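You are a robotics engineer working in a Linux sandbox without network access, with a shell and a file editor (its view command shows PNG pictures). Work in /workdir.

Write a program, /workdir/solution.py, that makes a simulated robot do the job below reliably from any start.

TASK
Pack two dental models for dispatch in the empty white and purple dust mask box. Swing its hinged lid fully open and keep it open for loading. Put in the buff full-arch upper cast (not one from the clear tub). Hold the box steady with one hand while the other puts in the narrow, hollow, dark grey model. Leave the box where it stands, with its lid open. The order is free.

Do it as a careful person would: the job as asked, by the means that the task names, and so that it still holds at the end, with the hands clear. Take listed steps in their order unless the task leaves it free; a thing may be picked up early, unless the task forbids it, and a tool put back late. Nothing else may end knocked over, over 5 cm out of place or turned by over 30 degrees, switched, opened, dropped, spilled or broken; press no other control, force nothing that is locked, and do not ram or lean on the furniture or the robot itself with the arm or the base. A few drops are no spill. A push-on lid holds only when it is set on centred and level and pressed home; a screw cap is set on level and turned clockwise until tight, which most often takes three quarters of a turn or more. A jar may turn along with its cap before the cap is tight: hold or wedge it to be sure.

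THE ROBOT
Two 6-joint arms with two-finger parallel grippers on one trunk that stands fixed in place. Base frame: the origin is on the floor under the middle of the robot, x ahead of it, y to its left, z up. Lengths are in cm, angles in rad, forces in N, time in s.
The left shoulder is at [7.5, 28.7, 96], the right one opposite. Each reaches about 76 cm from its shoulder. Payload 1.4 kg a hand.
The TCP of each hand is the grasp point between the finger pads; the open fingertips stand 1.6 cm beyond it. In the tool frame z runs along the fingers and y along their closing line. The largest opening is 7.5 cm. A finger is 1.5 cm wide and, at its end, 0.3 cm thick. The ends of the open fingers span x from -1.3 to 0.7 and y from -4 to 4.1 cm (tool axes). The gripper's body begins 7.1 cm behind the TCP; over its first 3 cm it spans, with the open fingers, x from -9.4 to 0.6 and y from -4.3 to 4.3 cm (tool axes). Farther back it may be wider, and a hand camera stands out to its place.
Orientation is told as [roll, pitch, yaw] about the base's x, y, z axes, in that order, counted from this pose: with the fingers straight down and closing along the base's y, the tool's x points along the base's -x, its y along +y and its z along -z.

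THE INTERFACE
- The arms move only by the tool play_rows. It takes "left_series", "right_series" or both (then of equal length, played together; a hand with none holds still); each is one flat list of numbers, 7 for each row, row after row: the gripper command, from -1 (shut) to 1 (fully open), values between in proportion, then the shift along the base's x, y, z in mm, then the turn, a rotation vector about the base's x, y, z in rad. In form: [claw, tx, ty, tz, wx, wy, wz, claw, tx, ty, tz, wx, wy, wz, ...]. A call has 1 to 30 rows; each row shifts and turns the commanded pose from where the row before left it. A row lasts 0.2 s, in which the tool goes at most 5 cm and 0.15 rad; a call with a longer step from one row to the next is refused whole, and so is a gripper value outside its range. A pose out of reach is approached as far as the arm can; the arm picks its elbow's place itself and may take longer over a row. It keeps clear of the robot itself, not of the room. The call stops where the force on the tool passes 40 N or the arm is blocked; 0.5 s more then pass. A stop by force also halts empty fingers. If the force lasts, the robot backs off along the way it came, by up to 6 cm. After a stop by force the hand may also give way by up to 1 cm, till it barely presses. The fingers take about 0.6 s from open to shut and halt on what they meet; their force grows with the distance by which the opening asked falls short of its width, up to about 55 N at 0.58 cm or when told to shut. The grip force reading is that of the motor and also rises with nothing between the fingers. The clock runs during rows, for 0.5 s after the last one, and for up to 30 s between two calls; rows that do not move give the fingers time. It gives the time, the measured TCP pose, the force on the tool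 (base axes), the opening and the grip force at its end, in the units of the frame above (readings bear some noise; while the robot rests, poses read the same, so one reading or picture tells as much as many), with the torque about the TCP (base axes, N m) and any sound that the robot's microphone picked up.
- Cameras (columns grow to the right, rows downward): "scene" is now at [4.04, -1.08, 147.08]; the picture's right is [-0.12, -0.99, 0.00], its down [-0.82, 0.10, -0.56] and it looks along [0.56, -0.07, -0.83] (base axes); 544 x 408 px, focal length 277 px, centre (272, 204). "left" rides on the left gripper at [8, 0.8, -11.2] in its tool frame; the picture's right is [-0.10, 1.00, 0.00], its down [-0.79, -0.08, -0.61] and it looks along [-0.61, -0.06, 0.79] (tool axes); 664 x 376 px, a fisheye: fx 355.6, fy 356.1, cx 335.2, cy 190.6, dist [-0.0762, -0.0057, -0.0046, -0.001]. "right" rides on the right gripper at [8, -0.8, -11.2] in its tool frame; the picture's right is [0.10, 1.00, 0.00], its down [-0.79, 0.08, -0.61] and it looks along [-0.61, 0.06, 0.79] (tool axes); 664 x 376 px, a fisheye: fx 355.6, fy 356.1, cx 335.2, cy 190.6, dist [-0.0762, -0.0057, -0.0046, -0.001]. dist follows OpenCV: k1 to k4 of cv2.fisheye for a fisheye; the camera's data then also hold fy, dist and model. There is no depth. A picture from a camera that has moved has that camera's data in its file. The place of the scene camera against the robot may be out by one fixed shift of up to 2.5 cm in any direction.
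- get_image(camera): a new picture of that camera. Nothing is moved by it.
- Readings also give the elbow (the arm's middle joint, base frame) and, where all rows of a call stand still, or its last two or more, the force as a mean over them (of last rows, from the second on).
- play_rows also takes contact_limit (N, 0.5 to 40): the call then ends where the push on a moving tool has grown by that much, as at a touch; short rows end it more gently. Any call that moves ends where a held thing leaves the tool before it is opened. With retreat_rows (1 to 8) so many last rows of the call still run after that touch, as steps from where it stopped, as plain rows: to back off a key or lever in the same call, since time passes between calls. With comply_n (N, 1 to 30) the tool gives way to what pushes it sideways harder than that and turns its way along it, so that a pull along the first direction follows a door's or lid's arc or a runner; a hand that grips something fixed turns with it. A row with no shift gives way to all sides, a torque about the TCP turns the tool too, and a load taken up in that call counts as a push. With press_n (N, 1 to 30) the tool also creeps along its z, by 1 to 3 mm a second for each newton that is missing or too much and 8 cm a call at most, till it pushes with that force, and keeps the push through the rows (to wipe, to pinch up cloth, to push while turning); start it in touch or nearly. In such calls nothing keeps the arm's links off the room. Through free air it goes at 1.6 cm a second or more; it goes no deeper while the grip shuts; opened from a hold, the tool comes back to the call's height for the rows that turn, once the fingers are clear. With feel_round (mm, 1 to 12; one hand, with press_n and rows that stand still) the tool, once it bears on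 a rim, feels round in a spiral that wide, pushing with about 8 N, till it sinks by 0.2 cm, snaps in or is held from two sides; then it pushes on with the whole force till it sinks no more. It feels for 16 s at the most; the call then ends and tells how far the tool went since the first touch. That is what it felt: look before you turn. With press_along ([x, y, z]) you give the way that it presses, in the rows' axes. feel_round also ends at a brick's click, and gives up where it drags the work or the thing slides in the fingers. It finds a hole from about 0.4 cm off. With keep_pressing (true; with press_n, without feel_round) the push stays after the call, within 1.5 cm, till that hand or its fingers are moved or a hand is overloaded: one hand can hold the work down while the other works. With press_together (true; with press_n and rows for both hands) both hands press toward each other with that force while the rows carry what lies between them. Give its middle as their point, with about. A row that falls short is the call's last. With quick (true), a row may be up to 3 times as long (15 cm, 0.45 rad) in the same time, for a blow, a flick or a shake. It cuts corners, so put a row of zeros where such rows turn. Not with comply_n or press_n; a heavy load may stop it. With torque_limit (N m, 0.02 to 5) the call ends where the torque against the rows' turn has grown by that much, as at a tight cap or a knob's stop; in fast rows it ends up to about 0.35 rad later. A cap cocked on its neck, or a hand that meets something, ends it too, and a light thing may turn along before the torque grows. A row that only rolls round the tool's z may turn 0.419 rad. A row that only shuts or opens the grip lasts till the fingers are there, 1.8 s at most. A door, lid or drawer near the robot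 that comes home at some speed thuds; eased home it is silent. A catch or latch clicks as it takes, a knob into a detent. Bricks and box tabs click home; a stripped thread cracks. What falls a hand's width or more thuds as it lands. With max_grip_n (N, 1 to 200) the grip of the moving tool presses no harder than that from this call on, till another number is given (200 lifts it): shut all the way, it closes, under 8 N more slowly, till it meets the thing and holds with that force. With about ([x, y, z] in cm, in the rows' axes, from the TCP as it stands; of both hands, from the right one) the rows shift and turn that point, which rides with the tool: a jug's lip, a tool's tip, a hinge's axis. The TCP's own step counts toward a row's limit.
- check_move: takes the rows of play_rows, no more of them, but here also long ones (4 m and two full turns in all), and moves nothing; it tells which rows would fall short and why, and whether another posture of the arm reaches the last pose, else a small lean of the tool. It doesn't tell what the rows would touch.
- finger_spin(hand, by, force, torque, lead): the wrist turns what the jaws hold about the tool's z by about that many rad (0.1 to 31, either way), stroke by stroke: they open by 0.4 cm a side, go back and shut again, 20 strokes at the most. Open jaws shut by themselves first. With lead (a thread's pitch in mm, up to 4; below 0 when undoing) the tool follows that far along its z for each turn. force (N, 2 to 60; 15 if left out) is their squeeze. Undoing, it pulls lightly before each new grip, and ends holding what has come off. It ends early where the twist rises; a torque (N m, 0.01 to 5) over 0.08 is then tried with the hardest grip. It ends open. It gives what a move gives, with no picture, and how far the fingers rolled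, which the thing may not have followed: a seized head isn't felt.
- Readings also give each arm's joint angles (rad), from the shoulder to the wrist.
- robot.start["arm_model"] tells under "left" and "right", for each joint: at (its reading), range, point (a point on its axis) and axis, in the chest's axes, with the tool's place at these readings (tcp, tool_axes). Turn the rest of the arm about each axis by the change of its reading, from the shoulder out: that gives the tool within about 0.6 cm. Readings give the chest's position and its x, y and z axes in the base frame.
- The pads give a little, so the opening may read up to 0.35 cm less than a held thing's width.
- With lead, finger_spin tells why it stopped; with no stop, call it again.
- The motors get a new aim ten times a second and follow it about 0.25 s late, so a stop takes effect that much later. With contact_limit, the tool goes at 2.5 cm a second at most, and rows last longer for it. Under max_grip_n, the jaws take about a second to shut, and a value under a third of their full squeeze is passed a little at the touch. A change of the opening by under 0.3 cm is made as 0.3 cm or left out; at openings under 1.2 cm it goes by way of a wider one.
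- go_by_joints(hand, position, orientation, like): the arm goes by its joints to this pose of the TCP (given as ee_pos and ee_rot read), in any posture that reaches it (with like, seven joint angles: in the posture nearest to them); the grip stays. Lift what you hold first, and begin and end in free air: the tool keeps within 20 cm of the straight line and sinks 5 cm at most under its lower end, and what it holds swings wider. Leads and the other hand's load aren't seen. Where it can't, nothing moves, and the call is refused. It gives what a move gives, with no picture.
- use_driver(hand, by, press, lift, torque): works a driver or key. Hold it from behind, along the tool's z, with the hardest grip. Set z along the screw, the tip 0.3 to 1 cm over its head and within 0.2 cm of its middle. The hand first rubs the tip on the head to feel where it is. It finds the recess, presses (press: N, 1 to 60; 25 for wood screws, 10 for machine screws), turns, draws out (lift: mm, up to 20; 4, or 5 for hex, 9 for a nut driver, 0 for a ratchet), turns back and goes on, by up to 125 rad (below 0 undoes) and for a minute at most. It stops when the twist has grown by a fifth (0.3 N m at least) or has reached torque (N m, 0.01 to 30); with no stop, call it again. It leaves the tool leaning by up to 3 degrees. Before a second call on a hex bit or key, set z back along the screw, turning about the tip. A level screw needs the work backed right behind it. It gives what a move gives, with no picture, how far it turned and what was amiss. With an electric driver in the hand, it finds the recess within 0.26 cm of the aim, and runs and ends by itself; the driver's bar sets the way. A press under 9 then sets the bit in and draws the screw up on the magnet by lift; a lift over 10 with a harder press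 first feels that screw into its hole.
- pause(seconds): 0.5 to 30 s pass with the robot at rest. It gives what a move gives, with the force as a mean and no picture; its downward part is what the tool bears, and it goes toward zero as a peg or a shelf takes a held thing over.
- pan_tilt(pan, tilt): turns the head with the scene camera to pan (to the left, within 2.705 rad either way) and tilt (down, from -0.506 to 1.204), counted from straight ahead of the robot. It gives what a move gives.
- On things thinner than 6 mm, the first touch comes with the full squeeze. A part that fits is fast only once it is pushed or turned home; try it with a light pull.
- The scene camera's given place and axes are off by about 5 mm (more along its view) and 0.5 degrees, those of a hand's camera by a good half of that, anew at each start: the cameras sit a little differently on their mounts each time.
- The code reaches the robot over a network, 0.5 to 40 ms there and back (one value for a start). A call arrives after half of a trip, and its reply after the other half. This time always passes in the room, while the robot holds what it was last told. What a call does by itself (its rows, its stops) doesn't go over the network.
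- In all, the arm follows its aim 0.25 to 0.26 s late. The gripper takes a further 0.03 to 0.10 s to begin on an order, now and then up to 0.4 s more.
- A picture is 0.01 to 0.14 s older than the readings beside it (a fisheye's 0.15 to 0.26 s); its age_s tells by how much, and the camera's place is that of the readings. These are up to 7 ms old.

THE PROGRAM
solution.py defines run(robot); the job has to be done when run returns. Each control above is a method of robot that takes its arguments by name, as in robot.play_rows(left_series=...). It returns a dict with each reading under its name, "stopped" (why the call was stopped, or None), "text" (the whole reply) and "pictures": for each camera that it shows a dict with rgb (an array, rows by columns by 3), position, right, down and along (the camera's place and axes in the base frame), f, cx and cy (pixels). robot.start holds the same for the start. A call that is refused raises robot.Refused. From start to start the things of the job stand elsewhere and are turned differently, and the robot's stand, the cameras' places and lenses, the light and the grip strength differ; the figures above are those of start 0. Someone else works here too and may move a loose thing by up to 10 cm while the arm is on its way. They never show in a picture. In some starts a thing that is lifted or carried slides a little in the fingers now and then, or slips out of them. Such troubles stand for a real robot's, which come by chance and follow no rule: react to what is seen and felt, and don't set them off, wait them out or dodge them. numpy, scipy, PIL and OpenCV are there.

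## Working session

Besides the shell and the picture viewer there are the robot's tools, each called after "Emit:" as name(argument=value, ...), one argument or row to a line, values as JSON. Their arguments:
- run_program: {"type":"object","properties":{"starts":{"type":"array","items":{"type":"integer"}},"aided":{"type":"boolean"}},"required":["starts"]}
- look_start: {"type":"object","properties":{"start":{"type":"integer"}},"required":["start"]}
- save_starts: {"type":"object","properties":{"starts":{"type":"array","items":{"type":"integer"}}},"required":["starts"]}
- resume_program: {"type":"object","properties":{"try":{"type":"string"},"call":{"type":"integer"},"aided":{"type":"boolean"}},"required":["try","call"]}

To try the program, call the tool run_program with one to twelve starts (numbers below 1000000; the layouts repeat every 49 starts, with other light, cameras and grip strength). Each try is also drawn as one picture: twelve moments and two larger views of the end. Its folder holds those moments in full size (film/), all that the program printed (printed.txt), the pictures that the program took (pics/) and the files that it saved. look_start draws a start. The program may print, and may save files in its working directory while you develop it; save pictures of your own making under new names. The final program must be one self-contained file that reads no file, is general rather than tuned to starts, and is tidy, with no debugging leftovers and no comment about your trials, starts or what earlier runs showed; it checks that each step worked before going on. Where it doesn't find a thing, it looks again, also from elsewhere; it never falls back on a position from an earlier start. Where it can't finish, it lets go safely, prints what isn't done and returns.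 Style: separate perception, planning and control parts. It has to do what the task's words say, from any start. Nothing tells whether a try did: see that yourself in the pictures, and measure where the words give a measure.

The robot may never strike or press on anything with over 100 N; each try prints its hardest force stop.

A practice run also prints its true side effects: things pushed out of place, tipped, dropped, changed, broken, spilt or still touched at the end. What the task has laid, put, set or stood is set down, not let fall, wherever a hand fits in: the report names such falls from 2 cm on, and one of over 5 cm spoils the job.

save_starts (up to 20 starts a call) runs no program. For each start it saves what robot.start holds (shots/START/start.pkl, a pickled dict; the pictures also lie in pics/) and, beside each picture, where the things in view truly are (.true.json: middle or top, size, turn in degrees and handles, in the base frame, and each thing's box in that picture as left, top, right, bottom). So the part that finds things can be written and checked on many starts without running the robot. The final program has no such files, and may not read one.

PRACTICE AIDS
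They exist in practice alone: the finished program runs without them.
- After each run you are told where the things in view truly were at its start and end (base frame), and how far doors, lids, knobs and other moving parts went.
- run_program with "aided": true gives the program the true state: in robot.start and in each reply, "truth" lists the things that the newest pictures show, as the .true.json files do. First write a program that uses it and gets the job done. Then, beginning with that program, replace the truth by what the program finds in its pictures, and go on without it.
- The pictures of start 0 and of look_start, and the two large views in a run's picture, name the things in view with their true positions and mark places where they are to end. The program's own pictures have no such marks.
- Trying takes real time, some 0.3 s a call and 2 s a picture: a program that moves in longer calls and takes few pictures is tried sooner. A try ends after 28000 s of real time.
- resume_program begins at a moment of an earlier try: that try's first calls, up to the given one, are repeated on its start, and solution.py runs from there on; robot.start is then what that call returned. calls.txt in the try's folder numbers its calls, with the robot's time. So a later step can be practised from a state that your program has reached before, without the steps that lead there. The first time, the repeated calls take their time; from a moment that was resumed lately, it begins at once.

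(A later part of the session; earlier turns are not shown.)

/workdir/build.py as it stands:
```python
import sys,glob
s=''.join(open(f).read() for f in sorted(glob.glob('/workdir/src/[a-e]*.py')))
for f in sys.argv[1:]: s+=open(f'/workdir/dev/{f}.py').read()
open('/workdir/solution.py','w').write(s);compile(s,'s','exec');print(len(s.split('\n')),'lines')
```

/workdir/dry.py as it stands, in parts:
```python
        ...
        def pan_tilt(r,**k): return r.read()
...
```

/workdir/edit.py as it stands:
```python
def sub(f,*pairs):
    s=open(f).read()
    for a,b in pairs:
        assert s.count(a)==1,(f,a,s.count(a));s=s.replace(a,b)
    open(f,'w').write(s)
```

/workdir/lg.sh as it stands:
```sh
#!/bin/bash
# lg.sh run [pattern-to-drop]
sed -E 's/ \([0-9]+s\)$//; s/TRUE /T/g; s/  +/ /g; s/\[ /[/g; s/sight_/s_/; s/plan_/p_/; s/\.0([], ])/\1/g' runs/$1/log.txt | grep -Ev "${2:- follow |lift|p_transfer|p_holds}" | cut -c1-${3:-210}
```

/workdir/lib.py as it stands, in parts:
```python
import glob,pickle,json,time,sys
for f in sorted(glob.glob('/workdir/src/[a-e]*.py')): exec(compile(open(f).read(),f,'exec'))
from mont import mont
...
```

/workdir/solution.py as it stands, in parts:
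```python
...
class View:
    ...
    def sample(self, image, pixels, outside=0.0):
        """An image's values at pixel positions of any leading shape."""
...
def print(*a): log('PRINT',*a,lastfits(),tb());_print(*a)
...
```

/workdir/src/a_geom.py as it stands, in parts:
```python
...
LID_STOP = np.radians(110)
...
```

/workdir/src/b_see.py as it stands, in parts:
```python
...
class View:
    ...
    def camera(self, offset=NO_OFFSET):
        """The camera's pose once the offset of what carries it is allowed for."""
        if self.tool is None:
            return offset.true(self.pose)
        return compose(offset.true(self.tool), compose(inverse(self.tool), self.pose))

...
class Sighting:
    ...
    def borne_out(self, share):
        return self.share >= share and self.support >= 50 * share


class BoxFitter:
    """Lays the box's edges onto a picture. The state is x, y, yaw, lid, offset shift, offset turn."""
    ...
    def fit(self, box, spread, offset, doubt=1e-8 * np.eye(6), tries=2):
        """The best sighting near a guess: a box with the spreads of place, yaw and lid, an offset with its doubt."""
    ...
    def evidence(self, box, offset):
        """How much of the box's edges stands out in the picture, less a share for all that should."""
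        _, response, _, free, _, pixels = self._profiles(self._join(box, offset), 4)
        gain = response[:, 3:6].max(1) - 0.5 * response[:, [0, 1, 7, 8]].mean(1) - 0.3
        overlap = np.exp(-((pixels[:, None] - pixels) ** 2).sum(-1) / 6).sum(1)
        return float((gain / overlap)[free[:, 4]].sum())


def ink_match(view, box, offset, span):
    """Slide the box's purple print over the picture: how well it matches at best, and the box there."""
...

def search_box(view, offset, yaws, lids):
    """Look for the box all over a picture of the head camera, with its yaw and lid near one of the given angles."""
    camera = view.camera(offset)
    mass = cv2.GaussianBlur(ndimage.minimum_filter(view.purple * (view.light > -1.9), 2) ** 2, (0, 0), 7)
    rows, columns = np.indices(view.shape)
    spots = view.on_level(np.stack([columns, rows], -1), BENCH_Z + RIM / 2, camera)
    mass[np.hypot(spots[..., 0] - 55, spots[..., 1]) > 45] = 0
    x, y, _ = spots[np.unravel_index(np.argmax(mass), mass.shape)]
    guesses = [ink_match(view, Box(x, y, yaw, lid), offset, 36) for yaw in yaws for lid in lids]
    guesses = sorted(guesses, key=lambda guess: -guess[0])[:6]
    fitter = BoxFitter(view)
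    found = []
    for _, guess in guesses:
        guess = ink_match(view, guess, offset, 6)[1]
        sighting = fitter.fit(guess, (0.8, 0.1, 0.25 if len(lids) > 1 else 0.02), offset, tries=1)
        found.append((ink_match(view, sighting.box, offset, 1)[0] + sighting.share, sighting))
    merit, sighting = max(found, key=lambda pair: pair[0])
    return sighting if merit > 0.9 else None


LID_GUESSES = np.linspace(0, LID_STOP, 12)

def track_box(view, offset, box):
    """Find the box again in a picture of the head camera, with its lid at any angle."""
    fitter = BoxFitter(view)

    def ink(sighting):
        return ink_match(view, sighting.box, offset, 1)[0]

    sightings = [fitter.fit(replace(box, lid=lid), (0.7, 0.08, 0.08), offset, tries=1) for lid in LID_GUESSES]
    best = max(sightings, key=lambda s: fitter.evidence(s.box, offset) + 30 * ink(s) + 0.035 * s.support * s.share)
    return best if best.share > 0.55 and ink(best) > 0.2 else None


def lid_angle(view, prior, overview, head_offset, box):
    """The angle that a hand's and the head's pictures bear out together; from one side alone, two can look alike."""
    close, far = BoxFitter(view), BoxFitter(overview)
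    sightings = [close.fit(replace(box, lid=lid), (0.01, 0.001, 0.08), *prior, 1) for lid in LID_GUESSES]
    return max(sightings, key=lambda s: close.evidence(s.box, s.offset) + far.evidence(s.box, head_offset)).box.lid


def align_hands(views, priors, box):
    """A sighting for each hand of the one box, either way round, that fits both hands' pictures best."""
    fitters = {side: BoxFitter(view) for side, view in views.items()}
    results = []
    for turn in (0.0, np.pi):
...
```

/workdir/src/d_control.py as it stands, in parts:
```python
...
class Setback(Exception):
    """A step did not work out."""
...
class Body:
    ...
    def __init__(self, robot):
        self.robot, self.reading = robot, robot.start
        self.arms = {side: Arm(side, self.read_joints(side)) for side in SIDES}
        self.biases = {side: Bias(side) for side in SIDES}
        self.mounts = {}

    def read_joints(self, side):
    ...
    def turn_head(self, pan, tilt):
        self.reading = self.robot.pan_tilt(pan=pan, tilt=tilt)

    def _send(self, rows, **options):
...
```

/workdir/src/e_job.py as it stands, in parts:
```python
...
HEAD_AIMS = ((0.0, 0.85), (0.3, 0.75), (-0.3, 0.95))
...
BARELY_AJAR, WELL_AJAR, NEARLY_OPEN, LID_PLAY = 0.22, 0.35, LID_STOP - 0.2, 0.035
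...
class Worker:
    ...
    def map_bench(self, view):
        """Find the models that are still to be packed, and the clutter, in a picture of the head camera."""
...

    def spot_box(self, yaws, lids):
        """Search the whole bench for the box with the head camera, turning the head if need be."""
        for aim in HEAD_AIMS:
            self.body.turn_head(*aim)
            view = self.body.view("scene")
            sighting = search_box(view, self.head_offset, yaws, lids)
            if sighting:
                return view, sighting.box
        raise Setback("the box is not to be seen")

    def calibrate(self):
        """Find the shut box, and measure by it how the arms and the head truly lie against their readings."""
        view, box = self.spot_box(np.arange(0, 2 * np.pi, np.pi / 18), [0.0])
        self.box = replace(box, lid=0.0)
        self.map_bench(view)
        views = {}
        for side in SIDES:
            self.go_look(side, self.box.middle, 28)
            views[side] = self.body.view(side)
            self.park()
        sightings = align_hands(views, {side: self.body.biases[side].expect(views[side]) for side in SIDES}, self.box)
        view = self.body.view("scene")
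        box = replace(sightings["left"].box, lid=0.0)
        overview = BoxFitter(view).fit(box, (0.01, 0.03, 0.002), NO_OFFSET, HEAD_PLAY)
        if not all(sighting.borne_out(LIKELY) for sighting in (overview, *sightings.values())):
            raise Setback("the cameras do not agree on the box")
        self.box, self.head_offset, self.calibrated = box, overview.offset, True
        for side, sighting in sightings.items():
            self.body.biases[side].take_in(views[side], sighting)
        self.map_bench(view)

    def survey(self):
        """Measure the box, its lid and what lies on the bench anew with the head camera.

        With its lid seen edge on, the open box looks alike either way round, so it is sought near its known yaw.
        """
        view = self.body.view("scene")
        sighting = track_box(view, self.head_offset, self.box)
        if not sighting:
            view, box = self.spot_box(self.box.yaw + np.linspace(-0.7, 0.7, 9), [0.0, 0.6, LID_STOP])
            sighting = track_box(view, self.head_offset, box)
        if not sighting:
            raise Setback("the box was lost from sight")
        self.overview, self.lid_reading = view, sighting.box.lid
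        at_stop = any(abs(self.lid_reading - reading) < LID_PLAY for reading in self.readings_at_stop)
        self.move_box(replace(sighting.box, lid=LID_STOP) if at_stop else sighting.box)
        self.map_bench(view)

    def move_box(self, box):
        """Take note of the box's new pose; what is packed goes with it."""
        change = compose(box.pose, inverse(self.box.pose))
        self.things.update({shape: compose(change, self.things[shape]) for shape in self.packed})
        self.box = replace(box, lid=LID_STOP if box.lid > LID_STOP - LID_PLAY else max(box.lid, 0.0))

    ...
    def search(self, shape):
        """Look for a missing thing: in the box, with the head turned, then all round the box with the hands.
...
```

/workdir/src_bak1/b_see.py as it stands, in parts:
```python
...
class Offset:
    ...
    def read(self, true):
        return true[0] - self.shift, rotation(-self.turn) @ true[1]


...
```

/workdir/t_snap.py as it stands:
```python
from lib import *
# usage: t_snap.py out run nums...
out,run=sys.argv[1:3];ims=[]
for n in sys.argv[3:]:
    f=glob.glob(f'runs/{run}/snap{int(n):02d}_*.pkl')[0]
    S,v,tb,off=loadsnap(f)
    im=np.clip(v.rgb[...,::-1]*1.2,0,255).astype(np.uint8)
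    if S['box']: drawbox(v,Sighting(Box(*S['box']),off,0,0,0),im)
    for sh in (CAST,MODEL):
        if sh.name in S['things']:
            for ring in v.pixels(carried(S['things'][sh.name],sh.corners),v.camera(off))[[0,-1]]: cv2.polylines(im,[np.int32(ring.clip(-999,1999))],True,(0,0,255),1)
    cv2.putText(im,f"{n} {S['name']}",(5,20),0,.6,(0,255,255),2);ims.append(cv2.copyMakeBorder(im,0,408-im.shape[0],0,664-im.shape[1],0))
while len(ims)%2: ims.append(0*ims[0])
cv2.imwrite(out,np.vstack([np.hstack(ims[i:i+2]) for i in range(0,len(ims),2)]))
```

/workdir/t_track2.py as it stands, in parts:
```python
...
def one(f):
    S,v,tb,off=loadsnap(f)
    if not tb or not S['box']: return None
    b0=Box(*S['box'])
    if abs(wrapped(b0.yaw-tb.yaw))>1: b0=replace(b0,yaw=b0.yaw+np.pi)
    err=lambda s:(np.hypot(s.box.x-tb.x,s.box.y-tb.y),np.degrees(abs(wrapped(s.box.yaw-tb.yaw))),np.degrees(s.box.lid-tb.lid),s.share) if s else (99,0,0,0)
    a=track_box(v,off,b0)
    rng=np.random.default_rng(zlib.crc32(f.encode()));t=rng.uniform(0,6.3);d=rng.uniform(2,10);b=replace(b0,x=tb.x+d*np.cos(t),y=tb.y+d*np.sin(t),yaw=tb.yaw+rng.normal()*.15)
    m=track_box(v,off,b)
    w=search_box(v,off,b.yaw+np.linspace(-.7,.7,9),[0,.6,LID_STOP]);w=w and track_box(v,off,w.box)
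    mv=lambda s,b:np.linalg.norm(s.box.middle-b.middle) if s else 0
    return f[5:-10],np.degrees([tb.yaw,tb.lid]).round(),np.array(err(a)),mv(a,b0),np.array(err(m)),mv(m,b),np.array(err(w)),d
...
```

```bash
cd /workdir && export OMP_NUM_THREADS=1 OPENBLAS_NUM_THREADS=1; cat > /tmp/e.py <<'EOF'
import sys,re;sys.path.insert(0,'/workdir')
from edit import sub
def between(f,a,b):
    s=open(f).read();return s[s.index(a):s.index(b)]
sub('src/b_see.py',
('''def search_box(view, offset, yaws, lids):
    """Look for the box all over a picture of the head camera, with its yaw and lid near one of the given angles."""
''','''def search_box(view, offset, known=None):
    """Look for the box in a picture of the head camera: round a known pose, or else shut and anywhere on the bench.

    With its lid seen edge on, the open box looks alike either way round, so it is sought only near its known yaw.
    """
    if known:
        middle, reach, yaws, lids = known.middle[:2], 18, known.yaw + np.linspace(-0.7, 0.7, 9), (0.0, 0.6, LID_STOP)
    else:
        middle, reach, yaws, lids = (55, 0), 45, np.arange(0, 2 * np.pi, np.pi / 18), (0.0,)
'''),
("mass[np.hypot(spots[..., 0] - 55, spots[..., 1]) > 45] = 0","mass[np.linalg.norm(spots[..., :2] - middle, axis=-1) > reach] = 0"),
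("0.25 if len(lids) > 1 else 0.02","0.25 if known else 0.02"),
(between('src/b_see.py','def track_box','def lid_angle'),
'''def track_box(view, offset, box):
    """Find the box again in a picture of the head camera, with its lid at any angle.

    A sighting that is weak, or away from the known place, is weighed against a wider search.
    """
    fitter = BoxFitter(view)

    def merit(sighting):
        return (fitter.evidence(sighting.box, offset) + 30 * ink_match(view, sighting.box, offset, 1)[0]
                + 0.035 * sighting.support * sighting.share)

    def near(guess):
        return max((fitter.fit(replace(guess, lid=lid), (0.7, 0.08, 0.08), offset, tries=1) for lid in LID_GUESSES),
                   key=merit)

    best = near(box)
    if best.share < 0.66 or np.linalg.norm(best.box.middle - box.middle) > 1.5:
        if other := search_box(view, offset, box):
            best = max(best, near(other.box), key=merit)
    return best if best.borne_out(0.55) else None


'''))
sub('src/e_job.py',
(between('src/e_job.py','    def spot_box','    def calibrate'),
'''    def spot_box(self, finder):
        """A picture of the head camera and a finder's sighting of the box in it. The head turns if need be."""
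        for aim in HEAD_AIMS:
            self.body.turn_head(*aim)
            view = self.body.view("scene")
            if sighting := finder(view, self.head_offset):
                return view, sighting.box
        raise Setback("the box is not to be seen")

'''),
("self.spot_box(np.arange(0, 2 * np.pi, np.pi / 18), [0.0])","self.spot_box(search_box)"),
(between('src/e_job.py','    def survey','    def move_box'),
'''    def survey(self):
        """Measure the box, its lid and what lies on the bench anew with the head camera."""
        self.overview, box = self.spot_box(partial(track_box, box=self.box))
        self.lid_reading = box.lid
        at_stop = any(abs(box.lid - reading) < LID_PLAY for reading in self.readings_at_stop)
        self.move_box(replace(box, lid=LID_STOP) if at_stop else box)
        self.map_bench(self.overview)

'''))
sub('src/d_control.py',
("        self.mounts = {}\n","        self.mounts, self.head_aim = {}, None\n"),
('''        self.reading = self.robot.pan_tilt(pan=pan, tilt=tilt)
''','''        if self.head_aim != (pan, tilt):
            self.reading, self.head_aim = self.robot.pan_tilt(pan=pan, tilt=tilt), (pan, tilt)
'''))
sub('t_track2.py',("w=search_box(v,off,b.yaw+np.linspace(-.7,.7,9),[0,.6,LID_STOP]);w=w and track_box(v,off,w.box)","w=m"))
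EOF
python /tmp/e.py; time timeout 570 python t_track2.py 029 030 039 040 042
```

```text
261 normal bad 0 moved>1.5 5
displaced, wrongly accepted
wide bad
real	7m30.398s
user	14m46.646s
sys	0m3.789s
```

```bash
cd /workdir && export OMP_NUM_THREADS=1 OPENBLAS_NUM_THREADS=1; rm -rf src_bak9; cp -r src src_bak9; python dry.py 15 16; python build.py hooks
```

```text
15 74s roles model l 3.2 pinch 2.6; roles cast l 2.9 ; roles model l 3.2 pinch 2.6; path r cost 1.1; bars_the_holder STEADY FIRST; path r cost 1.1; path r cost 1.1; path r cost 1.1 || l cast 2.91 fall 3.0 x-2.7; l model 0.63 fall 1.5 x3.9
16 55s roles model l 1.1 pinch 0.0; roles cast r 1.0 ; roles model l 1.1 pinch 0.0 || r cast 0.88 fall 1.5 x4.5; l model 1.08 fall 1.6 x-4.9
2488 lines
```

Emit:
run_program(
  starts=[47,96,162,163,165,168,170,172,173,174],
  aided=true,
)

```text
start 47: the program ran to its end; ended at 400 s after 146 calls; force stops 0; side effects: none; picture: runs/043_start47/film.png
truly, at the start (base frame, cm): dust mask box lid middle [49.7, -8.2, 80.9], turned to -0.0 degrees (shut 0.0, open 110.0); buff upper cast middle [55.3, -28.4, 75.4], turned -69.0 degrees; dust mask box middle [49.7, -8.2, 77.4], turned 77.0 degrees; hollow printed model middle [40.5, 18.6, 75.4], turned 91.0 degrees; small base former middle [54.2, 23.7, 75.6], turned -90.0 degrees
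truly, at the end (base frame, cm): dust mask box lid middle [43.2, -6.5, 85.1], turned to 110.0 degrees (shut 0.0, open 110.0); buff upper cast middle [48.1, -11.1, 75.8], turned 29.0 degrees; dust mask box middle [49.3, -8.0, 77.4], turned 76.0 degrees; hollow printed model middle [50.3, -3.2, 75.8], turned 78.0 degrees; handpiece middle [48.4, 49.8, 75.3], turned 53.0 degrees; collet ring middle [48.8, 49.4, 75.3], turned to 0.0 degrees (shut 0.0, open 60.0)
truly, parts that move: dust mask box lid turns from 0 (shut) to 110 (open) degrees: -0 at the start, -0 to 110 on the way, 110 at the end; collet ring turns from 0 (shut) to 60 (open) degrees: 0 at the start, 0 to 0 on the way, 0 at the end
Setback: the dark model has been moved

start 96: the program ran to its end; ended at 323 s after 127 calls; force stops 0; side effects: none; picture: runs/043_start96/film.png
truly, at the start (base frame, cm): dust mask box lid middle [49.7, -8.2, 80.9], turned to -0.0 degrees (shut 0.0, open 110.0); buff upper cast middle [55.3, -28.4, 75.4], turned -69.0 degrees; dust mask box middle [49.7, -8.2, 77.4], turned 77.0 degrees; hollow printed model middle [40.5, 18.6, 75.4], turned 91.0 degrees; small base former middle [54.2, 23.7, 75.6], turned -90.0 degrees
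truly, at the end (base frame, cm): dust mask box lid middle [43.6, -6.3, 85.1], turned to 110.0 degrees (shut 0.0, open 110.0); buff upper cast middle [48.2, -10.7, 75.8], turned 34.0 degrees; dust mask box middle [49.6, -8.0, 77.4], turned 74.0 degrees; hollow printed model middle [51.2, -3.3, 75.8], turned 70.0 degrees; handpiece middle [48.4, 49.8, 75.3], turned 53.0 degrees; collet ring middle [48.8, 49.4, 75.3], turned to 0.0 degrees (shut 0.0, open 60.0)
truly, parts that move: dust mask box lid turns from 0 (shut) to 110 (open) degrees: -0 at the start, -0 to 110 on the way, 110 at the end; collet ring turns from 0 (shut) to 60 (open) degrees: 0 at the start, 0 to 0 on the way, 0 at the end

start 162: the program ran to its end; ended at 409 s after 136 calls; force stops 0; side effects: none; picture: runs/043_start162/film.png
truly, at the start (base frame, cm): dust mask box lid middle [57.8, 8.6, 80.9], turned to -0.0 degrees (shut 0.0, open 110.0); buff upper cast middle [42.4, -7.8, 75.4], turned -130.0 degrees; dust mask box middle [57.8, 8.6, 77.4], turned 116.0 degrees; hollow printed model middle [42.5, 13.9, 75.4], turned 88.0 degrees; small base former middle [49.2, 33.8, 75.6], turned -90.0 degrees; white cast scrap middle [54.2, 40.6, 76.7], turned -66.0 degrees; yellow cast scrap middle [59.5, 37.4, 77.8], turned -130.0 degrees; yellow cast scrap middle [57.7, 39.6, 77.4], turned -121.0 degrees; yellow upper cast middle [58.5, 38.3, 75.7], turned 33.0 degrees
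truly, at the end (base frame, cm): dust mask box lid middle [52.1, 4.4, 85.1], turned to 110.0 degrees (shut 0.0, open 110.0); buff upper cast middle [58.0, 6.2, 75.8], turned -60.0 degrees; dust mask box middle [57.2, 8.0, 77.4], turned 125.0 degrees; hollow printed model middle [56.5, 12.5, 75.8], turned 41.0 degrees; handpiece middle [43.4, 59.8, 75.3], turned 53.0 degrees; collet ring middle [43.8, 59.4, 75.3], turned to 0.0 degrees (shut 0.0, open 60.0); microfibre cloth middle [50.2, -47.2, 74.3], its own corners [[37.8, -36.4, 74.3], [39.3, -58.8, 74.4], [61.9, -57.5, 74.3], [60.4, -35.1, 74.4]], 100% lying open; sponge middle [38.0, -75.0, 75.6]; small base former middle [49.2, 33.8, 75.6], turned -90.0 degrees; white cast scrap middle [54.2, 40.6, 76.7], turned -66.0 degrees
truly, parts that move: dust mask box lid turns from 0 (shut) to 110 (open) degrees: -0 at the start, -0 to 110 on the way, 110 at the end; collet ring turns from 0 (shut) to 60 (open) degrees: 0 at the start, 0 to 0 on the way, 0 at the end
Setback: the buff cast is not to be seen where it was

start 163: the program ran to its end; ended at 319 s after 121 calls; force stops 0; side effects: none; picture: runs/043_start163/film.png
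truly, at the start (base frame, cm): dust mask box lid middle [59.0, 3.6, 80.9], turned to -0.0 degrees (shut 0.0, open 110.0); buff upper cast middle [57.4, -11.9, 75.4], turned -9.0 degrees; dust mask box middle [59.0, 3.6, 77.4], turned -59.0 degrees; hollow printed model middle [43.0, 14.6, 75.4], turned -43.0 degrees; small base former middle [54.2, 33.7, 75.6], turned -90.0 degrees
truly, at the end (base frame, cm): dust mask box lid middle [64.9, 6.8, 85.1], turned to 110.0 degrees (shut 0.0, open 110.0); buff upper cast middle [61.3, 1.4, 75.8], turned -74.0 degrees; dust mask box middle [59.5, 3.7, 77.4], turned -60.0 degrees; hollow printed model middle [57.6, 7.4, 75.8], turned -134.0 degrees; handpiece middle [48.4, 59.8, 75.3], turned 53.0 degrees; collet ring middle [48.8, 59.4, 75.3], turned to 0.0 degrees (shut 0.0, open 60.0)
truly, parts that move: dust mask box lid turns from 0 (shut) to 110 (open) degrees: -0 at the start, -0 to 110 on the way, 110 at the end; collet ring turns from 0 (shut) to 60 (open) degrees: 0 at the start, 0 to 0 on the way, 0 at the end

start 165: the program ran to its end; ended at 444 s after 153 calls; force stops 0; side effects: none; picture: runs/043_start165/film.png
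truly, at the start (base frame, cm): dust mask box lid middle [58.1, 12.4, 80.9], turned to -0.0 degrees (shut 0.0, open 110.0); buff upper cast middle [45.0, -25.7, 75.4], turned -14.0 degrees; dust mask box middle [58.1, 12.4, 77.4], turned -65.0 degrees; hollow printed model middle [34.8, 13.9, 75.4], turned -11.0 degrees; small base former middle [49.2, 33.8, 75.6], turned -90.0 degrees; white cast scrap middle [54.2, 40.6, 76.7], turned -66.0 degrees; yellow cast scrap middle [59.5, 37.4, 77.8], turned -130.0 degrees; yellow cast scrap middle [57.8, 39.5, 77.4], turned -121.0 degrees; yellow upper cast middle [58.5, 38.3, 75.7], turned 33.0 degrees; blue impression tray middle [60.1, 42.1, 78.2], turned 139.0 degrees
truly, at the end (base frame, cm): dust mask box lid middle [63.2, 14.9, 85.1], turned to 110.0 degrees (shut 0.0, open 110.0); buff upper cast middle [57.0, 10.6, 75.8], turned 92.0 degrees; dust mask box middle [57.3, 12.8, 77.4], turned -70.0 degrees; hollow printed model middle [56.3, 16.2, 75.8], turned -64.0 degrees; fine bur middle [37.0, 66.5, 75.0], turned 54.0 degrees; handpiece middle [43.4, 59.8, 75.3], turned 53.0 degrees; collet ring middle [43.8, 59.4, 75.3], turned to 0.0 degrees (shut 0.0, open 60.0); microfibre cloth middle [50.2, -47.2, 74.3], its own corners [[37.8, -36.5, 74.3], [39.2, -58.8, 74.4], [61.9, -57.5, 74.3], [60.4, -35.2, 74.4]], 100% lying open; sponge middle [38.0, -75.0, 75.6]; premolar denture tooth middle [47.3, 63.3, 74.3], turned -40.0 degrees; small base former middle [49.2, 33.8, 75.6], turned -90.0 degrees; pink wax rod middle [47.8, 62.8, 74.2], turned -141.0 degrees; white cast scrap middle [54.2, 40.6, 76.7], turned -66.0 degrees
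truly, parts that move: dust mask box lid turns from 0 (shut) to 110 (open) degrees: -0 at the start, -0 to 110 on the way, 110 at the end; collet ring turns from 0 (shut) to 60 (open) degrees: 0 at the start, 0 to 0 on the way, 0 at the end
Setback: the fingers did not shut well on the buff cast

start 168: the program ran to its end; ended at 575 s after 193 calls; force stops 0; side effects: none; picture: runs/043_start168/film.png
truly, at the start (base frame, cm): dust mask box lid middle [48.1, -3.7, 80.9], turned to -0.0 degrees (shut 0.0, open 110.0); buff upper cast middle [47.5, -18.3, 75.4], turned -94.0 degrees; dust mask box middle [48.1, -3.7, 77.4], turned -155.0 degrees; hollow printed model middle [38.1, 14.3, 75.4], turned -43.0 degrees; small base former middle [54.2, 28.7, 75.6], turned -90.0 degrees
truly, at the end (base frame, cm): dust mask box lid middle [51.3, -9.5, 85.1], turned to 110.0 degrees (shut 0.0, open 110.0); buff upper cast middle [52.9, -3.1, 75.8], turned -160.0 degrees; dust mask box middle [48.6, -3.8, 77.4], turned -155.0 degrees; hollow printed model middle [45.9, -6.5, 75.8], turned -87.0 degrees; handpiece middle [48.4, 54.8, 75.3], turned 53.0 degrees; collet ring middle [48.8, 54.4, 75.3], turned to 0.0 degrees (shut 0.0, open 60.0)
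truly, parts that move: dust mask box lid turns from 0 (shut) to 110 (open) degrees: -0 at the start, -0 to 110 on the way, 110 at the end; collet ring turns from 0 (shut) to 60 (open) degrees: 0 at the start, 0 to 0 on the way, 0 at the end
Setback: stopped in row 6 (right hand): the held thing left the tool; the commanded pose is now the measured one
Setback: stopped in row 7 (right hand): the held thing left the tool; the commanded pose is now the measured one
Setback: stopped in row 7 (right hand): the held thing left the tool; the commanded pose is now the measured one

start 170: the program ran to its end; ended at 345 s after 126 calls; force stops 0; side effects: none; picture: runs/043_start170/film.png
truly, at the start (base frame, cm): dust mask box lid middle [55.8, -4.3, 80.9], turned to -0.0 degrees (shut 0.0, open 110.0); buff upper cast middle [38.2, -17.7, 75.4], turned -79.0 degrees; dust mask box middle [55.8, -4.3, 77.4], turned -118.0 degrees; hollow printed model middle [41.7, 11.1, 75.4], turned -62.0 degrees; small base former middle [54.2, 23.7, 75.6], turned -90.0 degrees
truly, at the end (base frame, cm): dust mask box lid middle [61.3, -7.1, 85.1], turned to 110.0 degrees (shut 0.0, open 110.0); buff upper cast middle [54.1, -7.1, 75.8], turned -130.0 degrees; dust mask box middle [55.7, -4.2, 77.4], turned -117.0 degrees; hollow printed model middle [56.6, -1.8, 75.8], turned -124.0 degrees; handpiece middle [48.4, 49.8, 75.3], turned 53.0 degrees; collet ring middle [48.8, 49.4, 75.3], turned to 0.0 degrees (shut 0.0, open 60.0)
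truly, parts that move: dust mask box lid turns from 0 (shut) to 110 (open) degrees: -0 at the start, -0 to 110 on the way, 110 at the end; collet ring turns from 0 (shut) to 60 (open) degrees: 0 at the start, 0 to 0 on the way, 0 at the end

start 172: the program ran to its end; ended at 413 s after 146 calls; force stops 0; side effects: none; picture: runs/043_start172/film.png
truly, at the start (base frame, cm): dust mask box lid middle [51.7, 6.4, 80.9], turned to -0.0 degrees (shut 0.0, open 110.0); buff upper cast middle [37.1, -26.0, 75.4], turned -142.0 degrees; dust mask box middle [51.7, 6.4, 77.4], turned -59.0 degrees; hollow printed model middle [35.1, 15.1, 75.4], turned 127.0 degrees; small base former middle [49.2, 33.8, 75.6], turned -90.0 degrees; white cast scrap middle [54.2, 40.6, 76.7], turned -66.0 degrees; yellow cast scrap middle [59.5, 37.4, 77.8], turned -130.0 degrees; yellow cast scrap middle [57.8, 39.5, 77.4], turned -121.0 degrees
truly, at the end (base frame, cm): dust mask box lid middle [57.3, 9.5, 85.1], turned to 110.0 degrees (shut 0.0, open 110.0); buff upper cast middle [53.7, 3.5, 75.8], turned -111.0 degrees; dust mask box middle [51.9, 6.3, 77.4], turned -60.0 degrees; hollow printed model middle [50.8, 10.1, 75.8], turned 32.0 degrees; handpiece middle [43.4, 59.8, 75.3], turned 53.0 degrees; collet ring middle [43.8, 59.4, 75.3], turned to 0.0 degrees (shut 0.0, open 60.0); microfibre cloth middle [50.2, -47.2, 74.3], its own corners [[37.8, -36.5, 74.3], [39.2, -58.8, 74.4], [61.9, -57.5, 74.3], [60.4, -35.2, 74.4]], 100% lying open; sponge middle [38.0, -75.0, 75.6]; small base former middle [49.2, 33.8, 75.6], turned -90.0 degrees; white cast scrap middle [54.2, 40.6, 76.7], turned -66.0 degrees
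truly, parts that move: dust mask box lid turns from 0 (shut) to 110 (open) degrees: -0 at the start, -0 to 110 on the way, 110 at the end; collet ring turns from 0 (shut) to 60 (open) degrees: 0 at the start, 0 to 0 on the way, 0 at the end
Setback: the dark model has been moved

start 173: the program ran to its end; ended at 366 s after 128 calls; force stops 0; side effects: none; picture: runs/043_start173/film.png
truly, at the start (base frame, cm): dust mask box lid middle [57.8, -4.4, 80.9], turned to -0.0 degrees (shut 0.0, open 110.0); buff upper cast middle [60.4, -26.5, 75.4], turned -49.0 degrees; dust mask box middle [57.8, -4.4, 77.4], turned -176.0 degrees; hollow printed model middle [49.8, 10.4, 75.4], turned -130.0 degrees
truly, at the end (base frame, cm): dust mask box lid middle [58.5, -10.5, 85.1], turned to 110.0 degrees (shut 0.0, open 110.0); buff upper cast middle [55.4, -5.1, 75.8], turned 162.0 degrees; dust mask box middle [57.9, -4.3, 77.4], turned -174.0 degrees; hollow printed model middle [62.4, -4.9, 75.8], turned -124.0 degrees; fine bur middle [47.0, 56.5, 75.0], turned 54.0 degrees
truly, parts that move: dust mask box lid turns from 0 (shut) to 110 (open) degrees: -0 at the start, -0 to 110 on the way, 110 at the end; collet ring turns from 0 (shut) to 60 (open) degrees: 0 at the start, 0 to 0 on the way, 0 at the end

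start 174: the program ran to its end; ended at 340 s after 128 calls; force stops 0; side effects: none; picture: runs/043_start174/film.png
truly, at the start (base frame, cm): dust mask box lid middle [59.8, 3.7, 80.9], turned to -0.0 degrees (shut 0.0, open 110.0); buff upper cast middle [34.1, -7.7, 75.4], turned -129.0 degrees; dust mask box middle [59.8, 3.7, 77.4], turned -131.0 degrees; hollow printed model middle [41.2, 5.5, 75.4], turned 76.0 degrees; small base former middle [49.2, 28.8, 75.6], turned -90.0 degrees; white cast scrap middle [54.2, 35.6, 76.7], turned -66.0 degrees; yellow cast scrap middle [59.5, 32.4, 77.8], turned -130.0 degrees; yellow cast scrap middle [57.8, 34.5, 77.4], turned -121.0 degrees; yellow upper cast middle [58.5, 33.3, 75.7], turned 33.0 degrees; blue impression tray middle [60.1, 37.1, 78.2], turned 139.0 degrees
truly, at the end (base frame, cm): dust mask box lid middle [65.1, -0.3, 85.1], turned to 110.0 degrees (shut 0.0, open 110.0); buff upper cast middle [58.1, 0.1, 75.8], turned -143.0 degrees; dust mask box middle [60.2, 3.5, 77.4], turned -128.0 degrees; hollow printed model middle [61.7, 4.6, 75.8], turned -152.0 degrees; handpiece middle [43.4, 54.8, 75.3], turned 53.0 degrees; collet ring middle [43.8, 54.4, 75.3], turned to 0.0 degrees (shut 0.0, open 60.0); microfibre cloth middle [50.2, -52.2, 74.3], its own corners [[37.8, -41.5, 74.3], [39.2, -63.8, 74.4], [61.9, -62.5, 74.3], [60.4, -40.2, 74.4]], 100% lying open
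truly, parts that move: dust mask box lid turns from 0 (shut) to 110 (open) degrees: -0 at the start, -0 to 110 on the way, 110 at the end; collet ring turns from 0 (shut) to 60 (open) degrees: 0 at the start, 0 to 0 on the way, 0 at the end; face mask box lid turns from 0 (shut) to 110 (open) degrees: -0 at the start, -0 to -0 on the way, -0 at the end
```

```bash
cd /workdir && export OMP_NUM_THREADS=1 OPENBLAS_NUM_THREADS=1; ./lg.sh 043_start165 'lift|p_' 170 | grep -B6 -A1 "did not shut"; for d in runs/043_*; do echo "${d#runs/043_start}: $(grep 'plan_roles dark' $d/log.txt | tail -1 | cut -d' ' -f5-8) | $(grep -B2 '] steady' $d/log.txt | tail -3 | grep -v shots | sed 's/ (.*//; s/^\[[0-9]*\] //' | tr '\n' ' ' | cut -c1-110)"; done
n=$(grep -o 'sight_in_box #[0-9]*' runs/043_start96/log.txt | tail -2 | head -1 | tr -dc 0-9); python t_snap.py v/b.png 043_start96 $((n-4)) $((n+1))
python build.py; md5sum solution.py; grep -c "hooks\|pickle" solution.py; python -c "
import random;s=random.SystemRandom().sample(range(2000,1000000),12);print(s,[x%49 for x in s])"
```

```text
[47] survey #10 box 57.5 12.7 -70 lid 110 T[57.4, 12.7] -71 t0 lid 110 <186 0.71 l110> <180 0.68 l70> b[45.1 -25.5 75.3] -11 up1 d[34.3 13.6 75.3] -11 up1 | T[45, -25.7, 
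[51] s_thing #11 l True [45.2 -26.8 75.3] -14 up1 T[45, -25.7, 75.4] -14 t0
[53] s_closely #12 l True [44.3 -27.4 75.7] -10 up1 T[45, -25.7, 75.4] -14 t0
[58] descend l [-0.1 -0.1 -0. ] [0. 0.2 -0.2] [-0.1 -0. -0. ] [-0.1 -0.2 0.1] [0.2 -0. 0.3]
[61] set_gap l gap 1.33 F 36.3
[62] shots 13 14 T[42.4, -25.8, 75.6] 22 t4 T[34.8, 13.9, 75.4] -11 t0
[62] PRINT Setback: the fingers did not shut well on the buff cast <82 0.86 l110> <0 0.00 l110> T[57.4, 12.7] -71 t0 lid 110.0
[67] survey #15 box 57.5 12.7 -70 lid 110 T[57.4, 12.7] -71 t0 lid 110 <187 0.72 l110> <181 0.69 l70> b[41.6 -26.3 75.3] 17 up1 d[34.3 13.5 75.3] -11 up1 | T[41.9, -26.4,
162: l 3.4 pinch 2.7 | set_gap r gap 0.27 F 8.1 steady TRUE [57.2, 8.0] 125.0 t4 lid 110.0 
163: l 1.1 pinch 0.0 | set_gap r gap 0.28 F 9.0 steady TRUE [59.4, 3.7] -60.0 t0 lid 110.0 
165: l 1.6 pinch 0.0 | set_gap r gap 0.28 F 9.0 steady TRUE [57.2, 12.8] -70.0 t0 lid 110.0 
168: r 0.9 pinch 0.3 | set_gap l gap 0.27 F 8.8 steady TRUE [48.6, -3.8] -155.0 t0 lid 110.0 
170: l 0.7 pinch 0.1 | set_gap r gap 0.26 F 8.4 steady TRUE [55.7, -4.2] -117.0 t0 lid 110.0 
172: l 1.3 pinch 0.0 | set_gap r gap 0.28 F 9.2 steady TRUE [51.8, 6.3] -59.0 t0 lid 110.0 
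173: l 3.9 pinch 0.2 | set_gap r gap 0.28 F 9.5 steady TRUE [57.8, -4.3] -174.0 t1 lid 110.0 
174: r 1.9 pinch 0.0 | set_gap l gap 0.26 F 9.3 steady TRUE [60.1, 3.6] -129.0 t0 lid 110.0 
47: l 1.3 pinch 0.1 | set_gap r gap 0.28 F 8.8 steady TRUE [49.3, -8.0] 76.0 t1 lid 110.0 
96: l 1.3 pinch 0.0 | set_gap r gap 0.26 F 8.6 steady TRUE [49.7, -8.0] 74.0 t0 lid 110.0 
2365 lines
973597fb4bc3ae88d260ef9761386b20  solution.py
0
[557001, 562137, 557766, 328268, 595965, 915787, 724881, 195970, 702715, 441453, 186146, 677174] [18, 9, 48, 17, 27, 26, 24, 19, 6, 12, 44, 43]
```

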